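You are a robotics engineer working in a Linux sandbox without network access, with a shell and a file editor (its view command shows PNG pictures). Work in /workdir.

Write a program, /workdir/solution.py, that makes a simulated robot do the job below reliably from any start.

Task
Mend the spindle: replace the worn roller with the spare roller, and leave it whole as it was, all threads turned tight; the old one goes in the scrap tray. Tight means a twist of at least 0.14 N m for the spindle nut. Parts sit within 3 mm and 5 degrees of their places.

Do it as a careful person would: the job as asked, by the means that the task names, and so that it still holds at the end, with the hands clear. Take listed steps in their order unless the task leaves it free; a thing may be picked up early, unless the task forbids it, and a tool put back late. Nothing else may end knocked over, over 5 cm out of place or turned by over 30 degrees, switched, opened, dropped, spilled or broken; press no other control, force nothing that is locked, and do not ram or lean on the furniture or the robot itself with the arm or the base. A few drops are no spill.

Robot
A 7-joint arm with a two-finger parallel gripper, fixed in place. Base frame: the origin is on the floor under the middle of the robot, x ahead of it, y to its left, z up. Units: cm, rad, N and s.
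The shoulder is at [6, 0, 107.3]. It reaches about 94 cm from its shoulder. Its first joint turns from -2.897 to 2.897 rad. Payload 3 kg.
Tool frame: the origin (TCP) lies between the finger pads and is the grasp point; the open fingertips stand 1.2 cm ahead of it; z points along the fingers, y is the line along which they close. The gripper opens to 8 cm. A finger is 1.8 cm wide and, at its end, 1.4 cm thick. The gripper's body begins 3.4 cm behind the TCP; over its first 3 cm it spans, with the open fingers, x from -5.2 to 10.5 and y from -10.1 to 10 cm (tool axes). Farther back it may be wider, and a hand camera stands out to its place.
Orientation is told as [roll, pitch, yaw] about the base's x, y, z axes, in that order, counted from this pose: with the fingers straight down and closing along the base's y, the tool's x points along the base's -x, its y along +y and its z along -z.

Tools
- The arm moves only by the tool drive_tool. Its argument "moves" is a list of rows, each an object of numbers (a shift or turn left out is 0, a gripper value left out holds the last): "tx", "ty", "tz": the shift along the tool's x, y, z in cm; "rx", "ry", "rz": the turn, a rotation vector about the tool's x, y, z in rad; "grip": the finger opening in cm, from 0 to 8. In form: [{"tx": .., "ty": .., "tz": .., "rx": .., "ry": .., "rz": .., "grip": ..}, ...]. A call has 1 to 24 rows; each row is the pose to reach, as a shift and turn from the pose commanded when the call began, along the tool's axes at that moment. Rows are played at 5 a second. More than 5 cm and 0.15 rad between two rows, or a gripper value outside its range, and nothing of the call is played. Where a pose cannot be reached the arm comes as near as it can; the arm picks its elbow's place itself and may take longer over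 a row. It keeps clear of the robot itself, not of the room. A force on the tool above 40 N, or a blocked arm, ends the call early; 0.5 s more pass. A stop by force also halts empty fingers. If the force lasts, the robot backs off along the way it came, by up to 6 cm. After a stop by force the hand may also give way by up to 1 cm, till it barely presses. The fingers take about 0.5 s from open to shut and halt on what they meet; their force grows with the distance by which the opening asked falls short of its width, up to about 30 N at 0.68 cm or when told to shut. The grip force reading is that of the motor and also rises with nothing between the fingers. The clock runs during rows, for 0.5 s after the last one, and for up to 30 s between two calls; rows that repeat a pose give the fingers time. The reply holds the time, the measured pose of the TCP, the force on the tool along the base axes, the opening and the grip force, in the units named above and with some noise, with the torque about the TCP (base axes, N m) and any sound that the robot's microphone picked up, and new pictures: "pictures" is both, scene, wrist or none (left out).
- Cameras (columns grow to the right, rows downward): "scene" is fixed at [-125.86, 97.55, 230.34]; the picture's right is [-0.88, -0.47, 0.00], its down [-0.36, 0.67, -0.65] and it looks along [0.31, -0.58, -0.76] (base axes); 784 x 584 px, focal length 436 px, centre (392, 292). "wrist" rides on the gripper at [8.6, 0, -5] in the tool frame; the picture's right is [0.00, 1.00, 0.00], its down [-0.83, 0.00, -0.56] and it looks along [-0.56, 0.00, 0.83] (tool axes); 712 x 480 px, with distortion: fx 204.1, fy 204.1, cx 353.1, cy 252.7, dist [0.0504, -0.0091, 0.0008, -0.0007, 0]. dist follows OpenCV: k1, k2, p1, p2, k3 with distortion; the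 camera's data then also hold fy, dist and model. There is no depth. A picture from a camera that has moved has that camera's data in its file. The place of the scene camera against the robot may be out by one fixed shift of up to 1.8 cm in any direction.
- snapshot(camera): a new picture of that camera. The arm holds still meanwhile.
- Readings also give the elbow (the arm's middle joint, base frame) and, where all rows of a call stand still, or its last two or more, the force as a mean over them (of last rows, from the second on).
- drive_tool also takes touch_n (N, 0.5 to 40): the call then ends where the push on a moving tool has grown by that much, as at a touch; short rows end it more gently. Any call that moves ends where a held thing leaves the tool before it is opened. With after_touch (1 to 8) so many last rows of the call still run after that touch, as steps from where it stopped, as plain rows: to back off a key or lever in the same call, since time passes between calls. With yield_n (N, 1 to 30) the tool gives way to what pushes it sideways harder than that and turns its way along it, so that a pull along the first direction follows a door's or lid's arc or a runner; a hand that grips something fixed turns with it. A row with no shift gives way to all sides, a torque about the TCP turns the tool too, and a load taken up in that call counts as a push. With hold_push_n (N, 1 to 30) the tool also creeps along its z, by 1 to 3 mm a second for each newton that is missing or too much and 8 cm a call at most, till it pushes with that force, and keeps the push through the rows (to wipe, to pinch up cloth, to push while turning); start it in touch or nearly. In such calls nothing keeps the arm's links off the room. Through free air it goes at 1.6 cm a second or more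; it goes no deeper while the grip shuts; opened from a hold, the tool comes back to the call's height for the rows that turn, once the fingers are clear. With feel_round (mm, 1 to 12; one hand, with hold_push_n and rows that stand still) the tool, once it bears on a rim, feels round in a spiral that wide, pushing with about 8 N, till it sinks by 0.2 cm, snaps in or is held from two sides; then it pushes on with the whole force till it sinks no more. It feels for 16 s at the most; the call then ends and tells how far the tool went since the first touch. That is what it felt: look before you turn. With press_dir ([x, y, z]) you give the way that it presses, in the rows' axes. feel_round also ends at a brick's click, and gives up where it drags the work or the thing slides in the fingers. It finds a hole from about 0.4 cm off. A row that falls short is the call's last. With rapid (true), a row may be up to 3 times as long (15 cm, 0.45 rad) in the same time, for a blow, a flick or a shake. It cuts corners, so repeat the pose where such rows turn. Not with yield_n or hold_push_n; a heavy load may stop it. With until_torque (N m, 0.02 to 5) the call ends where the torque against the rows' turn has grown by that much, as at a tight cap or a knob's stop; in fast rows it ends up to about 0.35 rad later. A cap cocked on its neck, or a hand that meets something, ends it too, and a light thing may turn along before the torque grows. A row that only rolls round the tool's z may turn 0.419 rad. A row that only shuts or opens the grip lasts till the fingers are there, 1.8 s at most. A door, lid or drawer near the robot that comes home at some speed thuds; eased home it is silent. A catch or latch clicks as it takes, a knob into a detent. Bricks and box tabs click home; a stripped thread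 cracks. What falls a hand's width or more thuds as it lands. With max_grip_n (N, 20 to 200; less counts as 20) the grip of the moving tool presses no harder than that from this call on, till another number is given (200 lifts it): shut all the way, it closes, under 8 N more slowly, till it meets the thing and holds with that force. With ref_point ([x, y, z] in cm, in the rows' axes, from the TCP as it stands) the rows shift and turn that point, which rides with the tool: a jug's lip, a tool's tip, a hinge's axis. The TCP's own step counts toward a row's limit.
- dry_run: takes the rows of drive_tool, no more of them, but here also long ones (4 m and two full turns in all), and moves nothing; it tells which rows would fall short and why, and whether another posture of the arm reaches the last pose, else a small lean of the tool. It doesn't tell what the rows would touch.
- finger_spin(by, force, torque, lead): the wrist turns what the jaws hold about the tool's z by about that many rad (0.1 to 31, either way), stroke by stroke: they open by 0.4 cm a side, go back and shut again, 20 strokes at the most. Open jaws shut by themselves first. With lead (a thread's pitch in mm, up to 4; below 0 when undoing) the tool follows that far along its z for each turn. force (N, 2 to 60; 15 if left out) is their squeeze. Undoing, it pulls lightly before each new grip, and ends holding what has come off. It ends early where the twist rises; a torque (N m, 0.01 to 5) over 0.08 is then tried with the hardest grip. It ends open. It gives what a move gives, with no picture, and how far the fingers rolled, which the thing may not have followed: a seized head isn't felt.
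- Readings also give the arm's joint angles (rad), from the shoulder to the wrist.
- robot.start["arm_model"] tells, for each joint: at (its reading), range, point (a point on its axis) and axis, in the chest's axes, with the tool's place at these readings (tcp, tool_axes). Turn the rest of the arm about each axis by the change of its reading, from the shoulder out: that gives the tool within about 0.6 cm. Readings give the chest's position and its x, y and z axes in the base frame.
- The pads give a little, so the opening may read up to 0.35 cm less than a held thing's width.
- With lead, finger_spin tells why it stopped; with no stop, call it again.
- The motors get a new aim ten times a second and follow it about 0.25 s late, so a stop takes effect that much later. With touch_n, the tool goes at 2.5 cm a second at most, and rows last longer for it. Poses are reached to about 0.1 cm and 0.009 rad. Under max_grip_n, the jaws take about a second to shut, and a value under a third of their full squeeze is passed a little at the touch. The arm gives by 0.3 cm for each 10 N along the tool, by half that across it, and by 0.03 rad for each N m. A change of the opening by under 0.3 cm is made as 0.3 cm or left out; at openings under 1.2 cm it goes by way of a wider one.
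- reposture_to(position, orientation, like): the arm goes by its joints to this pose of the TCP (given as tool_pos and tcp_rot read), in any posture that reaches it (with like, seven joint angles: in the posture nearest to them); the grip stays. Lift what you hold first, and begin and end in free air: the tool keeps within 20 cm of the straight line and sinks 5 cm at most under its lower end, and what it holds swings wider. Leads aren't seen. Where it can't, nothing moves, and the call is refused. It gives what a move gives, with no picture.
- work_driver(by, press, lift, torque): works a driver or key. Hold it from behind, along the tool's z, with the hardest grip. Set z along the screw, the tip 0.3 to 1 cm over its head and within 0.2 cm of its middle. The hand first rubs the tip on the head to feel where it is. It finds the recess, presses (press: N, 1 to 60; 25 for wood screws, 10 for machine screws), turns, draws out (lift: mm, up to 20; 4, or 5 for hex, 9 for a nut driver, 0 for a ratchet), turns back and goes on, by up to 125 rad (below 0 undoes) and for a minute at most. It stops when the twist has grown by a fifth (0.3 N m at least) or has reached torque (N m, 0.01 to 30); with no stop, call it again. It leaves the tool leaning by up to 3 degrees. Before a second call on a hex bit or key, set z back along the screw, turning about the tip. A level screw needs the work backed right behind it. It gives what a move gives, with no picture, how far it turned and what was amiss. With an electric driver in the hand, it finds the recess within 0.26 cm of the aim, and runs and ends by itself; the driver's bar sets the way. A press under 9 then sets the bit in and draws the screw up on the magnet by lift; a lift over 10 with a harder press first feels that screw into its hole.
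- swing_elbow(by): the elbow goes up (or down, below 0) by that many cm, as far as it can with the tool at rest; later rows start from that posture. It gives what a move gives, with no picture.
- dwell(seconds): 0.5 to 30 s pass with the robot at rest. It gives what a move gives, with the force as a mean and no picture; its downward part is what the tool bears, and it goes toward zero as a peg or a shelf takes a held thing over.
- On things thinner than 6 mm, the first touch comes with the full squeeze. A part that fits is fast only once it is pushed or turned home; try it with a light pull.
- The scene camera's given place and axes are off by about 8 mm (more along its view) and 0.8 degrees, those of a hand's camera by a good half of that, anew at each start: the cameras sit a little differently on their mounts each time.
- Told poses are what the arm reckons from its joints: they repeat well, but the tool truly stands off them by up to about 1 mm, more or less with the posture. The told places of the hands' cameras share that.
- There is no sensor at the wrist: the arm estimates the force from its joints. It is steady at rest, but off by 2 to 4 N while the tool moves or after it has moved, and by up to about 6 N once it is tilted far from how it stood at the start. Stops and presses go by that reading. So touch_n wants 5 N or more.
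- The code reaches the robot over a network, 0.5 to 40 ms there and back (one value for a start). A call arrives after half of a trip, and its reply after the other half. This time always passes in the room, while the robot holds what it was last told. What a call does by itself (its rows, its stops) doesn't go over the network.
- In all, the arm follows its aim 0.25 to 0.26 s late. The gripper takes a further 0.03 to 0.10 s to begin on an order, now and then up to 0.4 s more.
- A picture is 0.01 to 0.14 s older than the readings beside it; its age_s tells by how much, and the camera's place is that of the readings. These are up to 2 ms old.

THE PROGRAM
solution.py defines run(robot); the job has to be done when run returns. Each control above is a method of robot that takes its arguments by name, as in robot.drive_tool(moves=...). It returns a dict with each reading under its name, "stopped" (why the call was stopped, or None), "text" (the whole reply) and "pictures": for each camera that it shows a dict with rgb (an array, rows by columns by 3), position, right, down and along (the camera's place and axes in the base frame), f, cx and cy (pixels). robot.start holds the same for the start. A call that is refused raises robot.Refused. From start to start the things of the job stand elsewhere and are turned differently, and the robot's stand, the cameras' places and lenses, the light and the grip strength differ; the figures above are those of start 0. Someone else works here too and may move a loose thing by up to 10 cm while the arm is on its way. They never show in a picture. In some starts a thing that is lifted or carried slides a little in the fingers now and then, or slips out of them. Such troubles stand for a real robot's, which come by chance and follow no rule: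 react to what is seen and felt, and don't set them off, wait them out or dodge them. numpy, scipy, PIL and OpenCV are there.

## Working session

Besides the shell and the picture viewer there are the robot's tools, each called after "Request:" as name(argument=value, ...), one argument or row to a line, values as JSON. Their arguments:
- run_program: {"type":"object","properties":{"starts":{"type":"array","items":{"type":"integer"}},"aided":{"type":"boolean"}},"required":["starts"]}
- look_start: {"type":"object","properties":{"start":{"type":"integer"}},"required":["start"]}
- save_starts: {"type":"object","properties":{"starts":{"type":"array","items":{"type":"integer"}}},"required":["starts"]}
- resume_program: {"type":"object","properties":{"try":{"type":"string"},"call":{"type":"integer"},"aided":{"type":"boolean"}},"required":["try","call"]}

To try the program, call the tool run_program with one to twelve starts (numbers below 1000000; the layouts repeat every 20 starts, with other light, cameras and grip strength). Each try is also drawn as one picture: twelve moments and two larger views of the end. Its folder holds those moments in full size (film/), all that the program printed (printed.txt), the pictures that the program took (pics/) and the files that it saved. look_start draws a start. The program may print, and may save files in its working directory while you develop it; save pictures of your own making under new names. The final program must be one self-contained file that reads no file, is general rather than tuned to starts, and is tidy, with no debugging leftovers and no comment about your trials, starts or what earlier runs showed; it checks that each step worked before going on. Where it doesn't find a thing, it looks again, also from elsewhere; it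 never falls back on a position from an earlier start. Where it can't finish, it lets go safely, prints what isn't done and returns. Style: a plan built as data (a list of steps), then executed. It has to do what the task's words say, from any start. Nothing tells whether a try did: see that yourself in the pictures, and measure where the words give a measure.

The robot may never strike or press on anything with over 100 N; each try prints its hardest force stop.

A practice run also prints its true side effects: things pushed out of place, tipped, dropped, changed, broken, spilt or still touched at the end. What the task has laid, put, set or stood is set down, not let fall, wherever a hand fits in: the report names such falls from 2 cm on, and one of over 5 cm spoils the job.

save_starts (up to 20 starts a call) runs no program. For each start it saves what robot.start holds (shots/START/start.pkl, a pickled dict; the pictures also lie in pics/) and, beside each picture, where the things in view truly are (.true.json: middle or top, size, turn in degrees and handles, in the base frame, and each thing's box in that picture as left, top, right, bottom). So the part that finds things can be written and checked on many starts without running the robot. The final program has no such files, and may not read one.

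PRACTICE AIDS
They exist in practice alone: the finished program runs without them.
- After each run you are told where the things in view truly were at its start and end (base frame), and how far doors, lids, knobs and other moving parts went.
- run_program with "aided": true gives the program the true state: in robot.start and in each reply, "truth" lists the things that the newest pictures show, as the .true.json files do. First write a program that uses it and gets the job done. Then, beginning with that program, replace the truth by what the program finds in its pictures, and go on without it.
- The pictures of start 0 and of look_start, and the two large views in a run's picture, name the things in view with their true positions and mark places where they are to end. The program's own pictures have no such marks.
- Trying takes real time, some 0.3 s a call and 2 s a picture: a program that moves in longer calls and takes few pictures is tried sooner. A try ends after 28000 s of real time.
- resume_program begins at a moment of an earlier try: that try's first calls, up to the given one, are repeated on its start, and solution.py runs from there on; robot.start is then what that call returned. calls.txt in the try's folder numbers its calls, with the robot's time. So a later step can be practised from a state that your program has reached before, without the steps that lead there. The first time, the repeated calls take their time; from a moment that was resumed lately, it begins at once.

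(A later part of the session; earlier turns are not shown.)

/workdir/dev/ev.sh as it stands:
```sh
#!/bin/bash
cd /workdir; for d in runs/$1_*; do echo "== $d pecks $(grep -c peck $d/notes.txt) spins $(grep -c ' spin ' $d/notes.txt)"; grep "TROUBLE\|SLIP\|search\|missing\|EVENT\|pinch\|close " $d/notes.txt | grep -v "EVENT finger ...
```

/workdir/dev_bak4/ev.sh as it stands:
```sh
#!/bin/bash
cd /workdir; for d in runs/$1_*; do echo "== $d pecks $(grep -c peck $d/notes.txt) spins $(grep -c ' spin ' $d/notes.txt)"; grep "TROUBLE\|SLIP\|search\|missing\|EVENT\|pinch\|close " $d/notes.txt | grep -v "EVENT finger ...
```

Request:
run_program(
  starts=[712,713,714,715,716,717,718,719,720,721,722,723],
)

```text
start 712: the program ran to its end; ended at 916 s after 349 calls; force stops 0; side effects: none; picture: runs/027_start712/film.png
truly, at the start (base frame, cm): rubber roller middle [70.2, 0.0, 79.3], turned -90.0 degrees; spare roller middle [60.7, -14.9, 75.7], turned -131.0 degrees; rubber roller middle [70.2, 0.0, 88.5], turned -90.0 degrees; steel collar middle [70.2, 0.0, 90.7], turned -90.0 degrees; bronze bush middle [70.2, 0.0, 91.8], turned -90.0 degrees; spindle nut middle [70.2, 0.0, 93.1], turned -90.0 degrees; worn roller middle [70.2, 0.0, 83.9], turned -90.0 degrees; scrap tray top [75.8, -10.0, 74.4], turned 33.0 degrees
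truly, at the end (base frame, cm): rubber roller middle [70.2, 0.0, 79.3], turned -90.0 degrees; spare roller middle [70.2, 0.0, 83.9], turned -133.0 degrees; rubber roller middle [70.2, 0.0, 88.5], turned -91.0 degrees; steel collar middle [70.2, 0.0, 90.7], turned -95.0 degrees; spindle nut middle [70.2, 0.0, 93.1], turned -70.0 degrees; worn roller middle [75.6, -9.9, 76.1], turned 79.0 degrees; scrap tray top [75.8, -10.0, 74.4], turned 33.0 degrees; scrap tray middle [75.8, -10.0, 75.5], turned 33.0 degrees; leaflet middle [104.0, -19.3, 87.3], turned -81.0 degrees
truly, parts that move: brown mailer left inner wall turns from 90 (shut) to 0 (open) degrees: 0 at the start, 0 to 0 on the way, 0 at the end; brown mailer left wall top turns from 90 (shut) to 0 (open) degrees: 0 at the start, 0 to 0 on the way, 0 at the end; brown mailer left outer wall turns from 90 (shut) to 0 (open) degrees: -0 at the start, -0 to -0 on the way, -0 at the end; brown mailer left front ear turns from 90 (shut) to 0 (open) degrees: -0 at the start, -0 to -0 on the way, -0 at the end; brown mailer left back ear turns from 90 (shut) to 0 (open) degrees: 0 at the start, 0 to 0 on the way, 0 at the end
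The spindle is mended.

start 713: the program ran to its end; ended at 919 s after 341 calls; force stops 0; side effects: none; picture: runs/027_start713/film.png
truly, at the start (base frame, cm): rubber roller middle [60.2, 50.0, 79.3], turned -90.0 degrees; nylon spacer middle [60.2, 50.0, 81.6], turned -90.0 degrees; spare roller middle [50.4, 36.0, 75.7], turned 131.0 degrees; nylon spacer middle [60.2, 50.0, 86.2], turned -90.0 degrees; rubber roller middle [60.2, 50.0, 88.5], turned -90.0 degrees; steel collar middle [60.2, 50.0, 90.7], turned -90.0 degrees; bronze bush middle [60.2, 50.0, 91.8], turned -90.0 degrees; spindle nut middle [60.2, 50.0, 93.1], turned -90.0 degrees; worn roller middle [60.2, 50.0, 83.9], turned -90.0 degrees; scrap tray top [60.2, 65.0, 74.4], turned -90.0 degrees
truly, at the end (base frame, cm): rubber roller middle [60.2, 50.0, 79.3], turned -90.0 degrees; nylon spacer middle [60.2, 50.0, 81.6], turned -90.0 degrees; spare roller middle [60.2, 50.0, 83.9], turned 141.0 degrees; nylon spacer middle [60.2, 50.0, 86.2], turned -104.0 degrees; rubber roller middle [60.2, 50.0, 88.5], turned -92.0 degrees; steel collar middle [60.2, 50.0, 90.7], turned -84.0 degrees; bronze bush middle [60.2, 50.0, 91.8], turned -87.0 degrees; spindle nut middle [60.2, 50.0, 93.1], turned -101.0 degrees; worn roller middle [60.0, 65.0, 76.1], turned -60.0 degrees; scrap tray top [60.2, 65.1, 74.4], turned -90.0 degrees; scrap tray middle [60.2, 65.1, 75.5], turned -90.0 degrees
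truly, parts that move: brown mailer left inner wall turns from 90 (shut) to 0 (open) degrees: 0 at the start, 0 to 0 on the way, 0 at the end; brown mailer left wall top turns from 90 (shut) to 0 (open) degrees: 0 at the start, 0 to 0 on the way, 0 at the end
The spindle is mended.

start 714: the program ran to its end; ended at 972 s after 370 calls; force stops 0; side effects: none; picture: runs/027_start714/film.png
truly, at the start (base frame, cm): rubber roller middle [53.2, 46.1, 79.3], turned -45.0 degrees; nylon spacer middle [53.2, 46.1, 81.6], turned -45.0 degrees; spare roller middle [37.4, 41.0, 75.7], turned -55.0 degrees; nylon spacer middle [53.2, 46.1, 86.2], turned -45.0 degrees; rubber roller middle [53.2, 46.1, 88.5], turned -45.0 degrees; steel collar middle [53.2, 46.1, 90.7], turned -45.0 degrees; bronze bush middle [53.2, 46.1, 91.8], turned -45.0 degrees; spindle nut middle [53.2, 46.1, 93.1], turned -45.0 degrees; worn roller middle [53.2, 46.1, 83.9], turned -45.0 degrees; scrap tray top [42.6, 56.7, 74.4], turned -45.0 degrees
truly, at the end (base frame, cm): rubber roller middle [53.2, 46.1, 79.3], turned -45.0 degrees; spare roller middle [53.1, 46.1, 83.9], turned -63.0 degrees; rubber roller middle [53.2, 46.1, 88.5], turned -44.0 degrees; steel collar middle [53.2, 46.1, 90.7], turned -54.0 degrees; bronze bush middle [53.2, 46.1, 91.8], turned -39.0 degrees; spindle nut middle [53.2, 46.1, 93.1], turned 56.0 degrees; worn roller middle [42.1, 56.5, 76.1], turned -12.0 degrees; scrap tray top [42.6, 56.8, 74.4], turned -45.0 degrees; scrap tray middle [42.6, 56.8, 75.5], turned -45.0 degrees; leaflet middle [71.5, 57.9, 87.3], turned -47.0 degrees
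truly, parts that move: brown mailer left inner wall turns from 90 (shut) to 0 (open) degrees: 0 at the start, 0 to 0 on the way, 0 at the end; brown mailer left outer wall turns from 90 (shut) to 0 (open) degrees: -0 at the start, -0 to -0 on the way, -0 at the end; brown mailer left front ear turns from 90 (shut) to 0 (open) degrees: -0 at the start, -0 to -0 on the way, -0 at the end; brown mailer left back ear turns from 90 (shut) to 0 (open) degrees: 0 at the start, 0 to 0 on the way, 0 at the end; brown mailer left wall top turns from 90 (shut) to 0 (open) degrees: 0 at the start, 0 to 0 on the way, 0 at the end
The spindle is mended.

start 715: the program ran to its end; ended at 944 s after 341 calls; force stops 0; side effects: none; picture: runs/027_start715/film.png
truly, at the start (base frame, cm): rubber roller middle [75.2, -5.0, 79.3], turned -90.0 degrees; spare roller middle [76.6, -27.7, 75.7], turned -154.0 degrees; nylon spacer middle [75.2, -5.0, 86.2], turned -90.0 degrees; rubber roller middle [75.2, -5.0, 88.5], turned -90.0 degrees; steel collar middle [75.2, -5.0, 90.7], turned -90.0 degrees; spindle nut middle [75.2, -5.0, 93.1], turned -90.0 degrees; worn roller middle [75.2, -5.0, 83.9], turned -90.0 degrees; scrap tray top [75.2, 10.0, 74.4], turned -90.0 degrees
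truly, at the end (base frame, cm): rubber roller middle [75.2, -5.0, 79.3], turned -90.0 degrees; spare roller middle [75.2, -5.0, 83.9], turned -154.0 degrees; rubber roller middle [75.2, -4.9, 88.5], turned -85.0 degrees; steel collar middle [75.2, -4.9, 90.7], turned -100.0 degrees; bronze bush middle [75.2, -4.9, 91.8], turned -87.0 degrees; spindle nut middle [75.2, -5.0, 93.1], turned -87.0 degrees; worn roller middle [75.0, 10.0, 76.1], turned -66.0 degrees; scrap tray top [75.2, 10.0, 74.4], turned -90.0 degrees; scrap tray middle [75.2, 10.0, 75.5], turned -90.0 degrees
truly, parts that move: brown mailer left inner wall turns from 90 (shut) to 0 (open) degrees: 0 at the start, 0 to 0 on the way, 0 at the end; brown mailer left wall top turns from 90 (shut) to 0 (open) degrees: 0 at the start, 0 to 0 on the way, 0 at the end; brown mailer left outer wall turns from 90 (shut) to 0 (open) degrees: -0 at the start, -0 to -0 on the way, -0 at the end; brown mailer left front ear turns from 90 (shut) to 0 (open) degrees: -0 at the start, -0 to -0 on the way, -0 at the end; brown mailer left back ear turns from 90 (shut) to 0 (open) degrees: 0 at the start, 0 to 0 on the way, 0 at the end; brown mailer left lid wing turns from 90 (shut) to 0 (open) degrees: 0 at the start, 0 to 0 on the way, 0 at the end
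The spindle is mended.

start 716: the program ran to its end; ended at 1005 s after 353 calls; force stops 0; side effects: none; picture: runs/027_start716/film.png
truly, at the start (base frame, cm): rubber roller middle [53.2, 60.2, 79.3], turned -45.0 degrees; nylon spacer middle [53.2, 60.2, 81.6], turned -45.0 degrees; spare roller middle [55.9, 42.3, 75.7], turned -66.0 degrees; nylon spacer middle [53.2, 60.2, 86.2], turned -45.0 degrees; rubber roller middle [53.2, 60.2, 88.5], turned -45.0 degrees; steel collar middle [53.2, 60.2, 90.7], turned -45.0 degrees; spindle nut middle [53.2, 60.2, 93.1], turned -45.0 degrees; worn roller middle [53.2, 60.2, 83.9], turned -45.0 degrees; scrap tray top [42.6, 70.9, 74.4], turned -45.0 degrees
truly, at the end (base frame, cm): rubber roller middle [53.2, 60.2, 79.3], turned -45.0 degrees; spare roller middle [53.2, 60.2, 83.9], turned -54.0 degrees; rubber roller middle [53.2, 60.3, 88.5], turned -46.0 degrees; steel collar middle [53.2, 60.2, 90.7], turned -44.0 degrees; bronze bush middle [53.2, 60.2, 91.8], turned -41.0 degrees; spindle nut middle [53.2, 60.2, 93.1], turned 103.0 degrees; worn roller middle [42.1, 70.6, 76.1], turned -22.0 degrees; scrap tray top [42.6, 70.9, 74.4], turned -45.0 degrees; scrap tray middle [42.6, 70.9, 75.5], turned -45.0 degrees
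truly, parts that move: brown mailer left inner wall turns from 90 (shut) to 0 (open) degrees: 0 at the start, 0 to 0 on the way, 0 at the end; brown mailer left outer wall turns from 90 (shut) to 0 (open) degrees: -0 at the start, -0 to -0 on the way, -0 at the end; brown mailer left back ear turns from 90 (shut) to 0 (open) degrees: 0 at the start, 0 to 0 on the way, 0 at the end; brown mailer left front ear turns from 90 (shut) to 0 (open) degrees: -0 at the start, -0 to -0 on the way, -0 at the end; brown mailer left wall top turns from 90 (shut) to 0 (open) degrees: 0 at the start, 0 to 0 on the way, 0 at the end
The spindle is mended.

start 717: the program ran to its end; ended at 1112 s after 404 calls; force stops 0; side effects: none; picture: runs/027_start717/film.png
truly, at the start (base frame, cm): rubber roller middle [28.4, 70.9, 79.3], turned -45.0 degrees; nylon spacer middle [28.4, 70.9, 81.6], turned -45.0 degrees; spare roller middle [25.5, 53.8, 75.7], turned -122.0 degrees; nylon spacer middle [28.4, 70.9, 86.2], turned -45.0 degrees; rubber roller middle [28.4, 70.9, 88.5], turned -45.0 degrees; steel collar middle [28.4, 70.9, 90.7], turned -45.0 degrees; bronze bush middle [28.4, 70.9, 91.8], turned -45.0 degrees; spindle nut middle [28.4, 70.9, 93.1], turned -45.0 degrees; worn roller middle [28.4, 70.9, 83.9], turned -45.0 degrees; scrap tray top [17.8, 81.5, 74.4], turned -45.0 degrees
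truly, at the end (base frame, cm): rubber roller middle [28.4, 70.9, 79.3], turned -45.0 degrees; spare roller middle [28.4, 70.9, 83.9], turned -145.0 degrees; rubber roller middle [28.4, 70.9, 88.5], turned -33.0 degrees; steel collar middle [28.4, 70.9, 90.7], turned -57.0 degrees; bronze bush middle [28.4, 70.8, 91.8], turned -55.0 degrees; spindle nut middle [28.4, 70.9, 93.1], turned -42.0 degrees; worn roller middle [17.6, 81.2, 76.1], turned -24.0 degrees; scrap tray top [17.8, 81.5, 74.4], turned -45.0 degrees; scrap tray middle [17.8, 81.5, 75.5], turned -45.0 degrees
truly, parts that move: brown mailer left inner wall turns from 90 (shut) to 0 (open) degrees: 0 at the start, 0 to 0 on the way, 0 at the end; brown mailer left wall top turns from 90 (shut) to 0 (open) degrees: 0 at the start, 0 to 0 on the way, 0 at the end; brown mailer left outer wall turns from 90 (shut) to 0 (open) degrees: -0 at the start, -0 to -0 on the way, -0 at the end; brown mailer left back ear turns from 90 (shut) to 0 (open) degrees: 0 at the start, 0 to 0 on the way, 0 at the end; brown mailer left front ear turns from 90 (shut) to 0 (open) degrees: -0 at the start, -0 to -0 on the way, -0 at the end; brown mailer left lid wing turns from 90 (shut) to 0 (open) degrees: 0 at the start, 0 to 0 on the way, 0 at the end
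The spindle is mended.

start 718: the program ran to its end; ended at 1364 s after 630 calls; force stops 0; side effects: none; picture: runs/027_start718/film.png
truly, at the start (base frame, cm): rubber roller middle [25.0, 65.2, 79.3], turned 0.0 degrees; nylon spacer middle [25.0, 65.2, 81.6], turned 0.0 degrees; spare roller middle [34.7, 66.4, 75.7], turned 11.0 degrees; nylon spacer middle [25.0, 65.2, 86.2], turned 0.0 degrees; rubber roller middle [25.0, 65.2, 88.5], turned 0.0 degrees; steel collar middle [25.0, 65.2, 90.7], turned 0.0 degrees; bronze bush middle [25.0, 65.2, 91.8], turned 0.0 degrees; spindle nut middle [25.0, 65.2, 93.1], turned 0.0 degrees; worn roller middle [25.0, 65.2, 83.9], turned 0.0 degrees; scrap tray top [29.3, 53.3, 74.4], turned 79.0 degrees; scrap tray middle [29.3, 53.3, 75.5], turned 79.0 degrees
truly, at the end (base frame, cm): rubber roller middle [25.0, 65.2, 79.3], turned 0.0 degrees; spare roller middle [25.0, 65.2, 83.9], turned -148.0 degrees; nylon spacer middle [25.0, 65.2, 86.2], turned -1.0 degrees; rubber roller middle [20.5, 75.7, 75.7], turned -19.0 degrees; steel collar middle [10.1, 62.2, 74.5], turned 0.0 degrees; bronze bush middle [16.1, 57.7, 74.6], turned -13.0 degrees; spindle nut middle [14.5, 69.7, 74.7], turned -2.0 degrees; worn roller middle [28.9, 53.1, 76.1], turned 4.0 degrees; scrap tray top [29.3, 53.3, 74.4], turned 79.0 degrees; leaflet middle [29.2, 92.1, 87.3], turned -17.0 degrees; scrap tray middle [29.3, 53.3, 75.5], turned 79.0 degrees
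truly, parts that move: brown mailer left inner wall turns from 90 (shut) to 0 (open) degrees: 0 at the start, 0 to 0 on the way, 0 at the end; brown mailer left wall top turns from 90 (shut) to 0 (open) degrees: 0 at the start, 0 to 0 on the way, 0 at the end
Stopped: the upper roller did not get to the spindle. Not done: put back the upper roller; put back the collar; put back the bush; screw the nut tight; check the tray; take the hand away

start 719: the program ran to its end; ended at 1062 s after 396 calls; force stops 0; side effects: none; picture: runs/027_start719/film.png
truly, at the start (base frame, cm): rubber roller middle [49.6, 49.6, 79.3], turned -45.0 degrees; spare roller middle [61.1, 35.7, 75.7], turned -34.0 degrees; rubber roller middle [49.6, 49.6, 88.5], turned -45.0 degrees; steel collar middle [49.6, 49.6, 90.7], turned -45.0 degrees; bronze bush middle [49.6, 49.6, 91.8], turned -45.0 degrees; spindle nut middle [49.6, 49.6, 93.1], turned -45.0 degrees; worn roller middle [49.6, 49.6, 83.9], turned -45.0 degrees; scrap tray top [39.0, 60.2, 74.4], turned -45.0 degrees
truly, at the end (base frame, cm): rubber roller middle [49.6, 49.6, 79.3], turned -45.0 degrees; spare roller middle [49.6, 49.6, 83.9], turned -29.0 degrees; rubber roller middle [49.7, 49.7, 88.5], turned -45.0 degrees; steel collar middle [49.7, 49.6, 90.7], turned -47.0 degrees; bronze bush middle [49.6, 49.6, 91.8], turned -33.0 degrees; spindle nut middle [49.6, 49.6, 93.1], turned -146.0 degrees; worn roller middle [38.8, 60.3, 76.1], turned -24.0 degrees; scrap tray top [39.0, 60.3, 74.4], turned -45.0 degrees; scrap tray middle [39.0, 60.3, 75.5], turned -45.0 degrees
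truly, parts that move: brown mailer left inner wall turns from 90 (shut) to 0 (open) degrees: 0 at the start, 0 to 0 on the way, 0 at the end; brown mailer left wall top turns from 90 (shut) to 0 (open) degrees: 0 at the start, 0 to 0 on the way, 0 at the end; brown mailer left outer wall turns from 90 (shut) to 0 (open) degrees: -0 at the start, -0 to -0 on the way, -0 at the end; brown mailer left front ear turns from 90 (shut) to 0 (open) degrees: -0 at the start, -0 to -0 on the way, -0 at the end; brown mailer left back ear turns from 90 (shut) to 0 (open) degrees: 0 at the start, 0 to 0 on the way, 0 at the end
The spindle is mended.

start 720: the program ran to its end; ended at 977 s after 358 calls; force stops 0; side effects: none; picture: runs/027_start720/film.png
truly, at the start (base frame, cm): rubber roller middle [42.6, 35.5, 79.3], turned -45.0 degrees; spare roller middle [51.5, 26.6, 75.7], turned -125.0 degrees; rubber roller middle [42.6, 35.5, 88.5], turned -45.0 degrees; steel collar middle [42.6, 35.5, 90.7], turned -45.0 degrees; bronze bush middle [42.6, 35.5, 91.8], turned -45.0 degrees; spindle nut middle [42.6, 35.5, 93.1], turned -45.0 degrees; worn roller middle [42.6, 35.5, 83.9], turned -45.0 degrees; scrap tray top [32.0, 46.1, 74.4], turned -45.0 degrees
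truly, at the end (base frame, cm): rubber roller middle [42.6, 35.5, 79.3], turned -45.0 degrees; spare roller middle [42.6, 35.5, 83.9], turned 118.0 degrees; rubber roller middle [42.6, 35.5, 88.5], turned -45.0 degrees; steel collar middle [42.6, 35.5, 90.7], turned -45.0 degrees; bronze bush middle [42.6, 35.5, 91.8], turned -40.0 degrees; spindle nut middle [42.6, 35.5, 93.1], turned -82.0 degrees; worn roller middle [31.6, 46.0, 76.1], turned -29.0 degrees; scrap tray top [32.0, 46.1, 74.4], turned -45.0 degrees; scrap tray middle [32.0, 46.1, 75.5], turned -45.0 degrees
truly, parts that move: brown mailer left inner wall turns from 90 (shut) to 0 (open) degrees: 0 at the start, 0 to 0 on the way, 0 at the end; brown mailer left outer wall turns from 90 (shut) to 0 (open) degrees: -0 at the start, -0 to -0 on the way, -0 at the end; brown mailer left back ear turns from 90 (shut) to 0 (open) degrees: 0 at the start, 0 to 0 on the way, 0 at the end; brown mailer left front ear turns from 90 (shut) to 0 (open) degrees: -0 at the start, -0 to -0 on the way, -0 at the end; brown mailer left lid wing turns from 90 (shut) to 0 (open) degrees: 0 at the start, 0 to 0 on the way, 0 at the end; brown mailer left wall top turns from 90 (shut) to 0 (open) degrees: 0 at the start, 0 to 0 on the way, 0 at the end
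The spindle is mended.

start 721: the program ran to its end; ended at 934 s after 356 calls; force stops 0; side effects: none; picture: runs/027_start721/film.png
truly, at the start (base frame, cm): rubber roller middle [14.3, 56.7, 79.3], turned -45.0 degrees; spare roller middle [33.4, 38.1, 75.7], turned 23.0 degrees; rubber roller middle [14.3, 56.7, 88.5], turned -45.0 degrees; steel collar middle [14.3, 56.7, 90.7], turned -45.0 degrees; bronze bush middle [14.3, 56.7, 91.8], turned -45.0 degrees; spindle nut middle [14.3, 56.7, 93.1], turned -45.0 degrees; worn roller middle [14.3, 56.7, 83.9], turned -45.0 degrees; scrap tray top [3.7, 67.3, 74.4], turned -45.0 degrees
truly, at the end (base frame, cm): rubber roller middle [14.3, 56.7, 79.3], turned -45.0 degrees; spare roller middle [14.3, 56.7, 83.9], turned 48.0 degrees; rubber roller middle [14.2, 56.7, 88.5], turned -46.0 degrees; steel collar middle [14.2, 56.7, 90.7], turned -49.0 degrees; bronze bush middle [14.3, 56.7, 91.8], turned -46.0 degrees; spindle nut middle [14.3, 56.7, 93.1], turned -64.0 degrees; worn roller middle [3.4, 67.2, 76.1], turned -36.0 degrees; scrap tray top [3.7, 67.4, 74.4], turned -45.0 degrees; scrap tray middle [3.7, 67.4, 75.5], turned -45.0 degrees
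truly, parts that move: brown mailer left inner wall turns from 90 (shut) to 0 (open) degrees: 0 at the start, 0 to 0 on the way, 0 at the end; brown mailer left lid wing turns from 90 (shut) to 0 (open) degrees: 0 at the start, 0 to 0 on the way, 0 at the end; brown mailer left front ear turns from 90 (shut) to 0 (open) degrees: -0 at the start, -0 to -0 on the way, -0 at the end; brown mailer left wall top turns from 90 (shut) to 0 (open) degrees: 0 at the start, 0 to 0 on the way, 0 at the end; brown mailer left outer wall turns from 90 (shut) to 0 (open) degrees: -0 at the start, -0 to -0 on the way, -0 at the end; brown mailer left back ear turns from 90 (shut) to 0 (open) degrees: 0 at the start, 0 to 0 on the way, 0 at the end
The spindle is mended.

start 722: the program ran to its end; ended at 973 s after 352 calls; force stops 0; side effects: none; picture: runs/027_start722/film.png
truly, at the start (base frame, cm): rubber roller middle [0.0, 70.2, 79.3], turned 0.0 degrees; spare roller middle [10.5, 75.7, 75.7], turned 52.0 degrees; rubber roller middle [0.0, 70.2, 88.5], turned 0.0 degrees; steel collar middle [0.0, 70.2, 90.7], turned 0.0 degrees; bronze bush middle [0.0, 70.2, 91.8], turned 0.0 degrees; spindle nut middle [0.0, 70.2, 93.1], turned 0.0 degrees; worn roller middle [0.0, 70.2, 83.9], turned 0.0 degrees; scrap tray top [-0.9, 59.4, 74.4], turned -162.0 degrees; scrap tray middle [-0.9, 59.4, 75.5], turned -162.0 degrees
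truly, at the end (base frame, cm): rubber roller middle [0.0, 70.2, 79.3], turned 0.0 degrees; spare roller middle [0.0, 70.2, 83.9], turned -82.0 degrees; rubber roller middle [0.0, 70.2, 88.5], turned 0.0 degrees; steel collar middle [0.0, 70.2, 90.7], turned -1.0 degrees; bronze bush middle [0.0, 70.2, 91.8], turned 1.0 degrees; spindle nut middle [0.0, 70.2, 93.1], turned 115.0 degrees; worn roller middle [-1.3, 59.4, 76.1], turned -9.0 degrees; scrap tray top [-0.9, 59.4, 74.4], turned -162.0 degrees; scrap tray middle [-0.9, 59.4, 75.5], turned -162.0 degrees
truly, parts that move: brown mailer left inner wall turns from 90 (shut) to 0 (open) degrees: 0 at the start, 0 to 0 on the way, 0 at the end; brown mailer left wall top turns from 90 (shut) to 0 (open) degrees: 0 at the start, 0 to 0 on the way, 0 at the end; brown mailer left outer wall turns from 90 (shut) to 0 (open) degrees: -0 at the start, -0 to -0 on the way, -0 at the end; brown mailer left front ear turns from 90 (shut) to 0 (open) degrees: -0 at the start, -0 to -0 on the way, -0 at the end
The spindle is mended.

start 723: the program ran to its end; ended at 934 s after 345 calls; force stops 0; side effects: none; picture: runs/027_start723/film.png
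truly, at the start (base frame, cm): rubber roller middle [63.8, 35.5, 79.3], turned -45.0 degrees; spare roller middle [54.4, 42.9, 75.7], turned -141.0 degrees; rubber roller middle [63.8, 35.5, 88.5], turned -45.0 degrees; steel collar middle [63.8, 35.5, 90.7], turned -45.0 degrees; bronze bush middle [63.8, 35.5, 91.8], turned -45.0 degrees; spindle nut middle [63.8, 35.5, 93.1], turned -45.0 degrees; worn roller middle [63.8, 35.5, 83.9], turned -45.0 degrees; scrap tray top [78.1, 26.9, 74.4], turned -145.0 degrees
truly, at the end (base frame, cm): rubber roller middle [63.8, 35.5, 79.3], turned -44.0 degrees; spare roller middle [63.8, 35.5, 83.9], turned -150.0 degrees; rubber roller middle [63.8, 35.5, 88.5], turned -44.0 degrees; steel collar middle [63.8, 35.5, 90.7], turned -45.0 degrees; bronze bush middle [63.8, 35.5, 91.8], turned -52.0 degrees; spindle nut middle [63.8, 35.5, 93.1], turned -45.0 degrees; worn roller middle [77.9, 27.0, 76.1], turned -21.0 degrees; scrap tray top [78.1, 26.9, 74.4], turned -145.0 degrees; scrap tray middle [78.1, 26.9, 75.5], turned -145.0 degrees; leaflet middle [93.9, 47.3, 87.3], turned -44.0 degrees; diary middle [89.1, 12.0, 74.8], turned -47.0 degrees; planner middle [97.4, 20.4, 74.8], turned -41.0 degrees; jotter middle [80.8, 3.7, 74.8], turned -42.0 degrees
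truly, parts that move: brown mailer left inner wall turns from 90 (shut) to 0 (open) degrees: 0 at the start, 0 to 0 on the way, 0 at the end; brown mailer left outer wall turns from 90 (shut) to 0 (open) degrees: -0 at the start, -0 to -0 on the way, -0 at the end; brown mailer left front ear turns from 90 (shut) to 0 (open) degrees: -0 at the start, -0 to -0 on the way, -0 at the end; brown mailer left wall top turns from 90 (shut) to 0 (open) degrees: 0 at the start, 0 to 0 on the way, 0 at the end; brown mailer left back ear turns from 90 (shut) to 0 (open) degrees: 0 at the start, 0 to 0 on the way, 0 at the end; brown mailer left lid wing turns from 90 (shut) to 0 (open) degrees: 0 at the start, 0 to 0 on the way, 0 at the end
The spindle is mended.
```

```bash
cd /workdir && dev/ev.sh 027 2>&1 | tail -80; ls runs/027_start718; wc -l dev/*.py
```

```text
== runs/027_start712 pecks 7 spins 6
c268 p46 t652 close bush -0.045 [-1.13 -0.58 0.00] [0.00 0.00 1.00]
c275 p49 t659 search bush 0.657 [62.21 18.73 74.10] [0.00 0.00 1.00]
== runs/027_start713 pecks 7 spins 6
c91 p17 t315 SLIP bush [63.22 39.56 89.59]
c99 p20 t323 search bush 0.634 [63.29 39.55 73.98] [0.00 0.00 1.00]
c143 p28 t424 SLIP spacer [46.51 65.11 81.76]
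c151 p31 t431 search spacer 0.790 [45.16 64.24 73.98] [0.00 0.00 1.00]
== runs/027_start714 pecks 7 spins 6
c98 p19 t335 SLIP collar [53.25 46.10 96.67]
c292 p51 t687 close nut -0.042 [-1.10 -0.63 0.00] [0.00 0.00 1.00]
c299 p54 t694 search nut 0.648 [50.67 36.62 73.99] [0.00 0.00 1.00]
c309 p56 t730 SLIP nut [50.68 36.52 80.64]
c317 p59 t740 search nut 0.777 [51.41 36.71 73.99] [0.00 0.00 1.00]
== runs/027_start715 pecks 7 spins 6
c111 p22 t370 SLIP collar [63.14 -13.92 85.09]
c119 p25 t377 search collar 0.424 [56.08 -11.79 73.99] [0.00 0.00 1.00]
== runs/027_start716 pecks 7 spins 6
c206 p41 t633 pinch spare roller 3.050
== runs/027_start717 pecks 7 spins 6
c93 p19 t326 SLIP collar [28.37 70.79 96.70]
c173 p36 t523 close spare roller 0.017 [0.99 0.96 0.00] [0.00 0.00 1.00]
c180 p39 t529 search spare roller 0.728 [25.96 60.29 74.02] [0.00 0.00 1.00]
c282 p53 t731 SLIP bush [19.64 61.87 82.37]
c290 p56 t740 search bush 0.436 [21.15 65.17 74.92] [0.97 0.26 0.00]
c296 p58 t770 close bush 0.587 [0.03 0.18 0.06] [0.95 0.31 -0.05]
c323 p62 t828 SLIP bush [19.62 64.94 80.02]
c334 p65 t842 search bush 0.675 [19.58 64.82 74.02] [0.00 0.00 1.00]
== runs/027_start718 pecks 2 spins 3
c239 p43 t594 search upper roller 0.632 [8.85 80.88 74.09] [0.00 0.00 1.00]
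== runs/027_start719 pecks 7 spins 6
c309 p50 t765 SLIP nut [51.17 37.66 80.03]
c317 p53 t774 search nut 0.676 [50.28 37.10 74.02] [0.00 0.00 1.00]
c330 p55 t814 SLIP nut [49.97 42.33 96.77]
c338 p58 t821 search nut 0.697 [49.98 40.78 74.02] [0.00 0.00 1.00]
== runs/027_start720 pecks 7 spins 6
== runs/027_start721 pecks 8 spins 6
== runs/027_start722 pecks 9 spins 6
== runs/027_start723 pecks 7 spins 6
c174 p34 t491 close spare roller -0.054 [-1.21 -1.11 0.00] [0.00 0.00 1.00]
c181 p37 t497 search spare roller 0.616 [47.28 38.78 73.96] [0.00 0.00 1.00]
calls.txt
film
film.png
log.pkl
notes.txt
pics
printed.txt
solution.py
  287 dev/a_core.py
   73 dev/b_view.py
   67 dev/c_fit.py
  165 dev/d_find.py
  230 dev/e_scene.py
  729 dev/f_job.py
   29 dev/h_drop.py
   30 dev/h_shaft.py
   31 dev/h_tumble.py
   14 dev/h_twist.py
   48 dev/kin.py
   13 dev/mont.py
   31 dev/ortho.py
   25 dev/s1.py
   14 dev/summ.py
   19 dev/t1.py
   14 dev/t2.py
   14 dev/t3.py
   38 dev/util.py
   32 dev/z_debug.py
 1903 total
```

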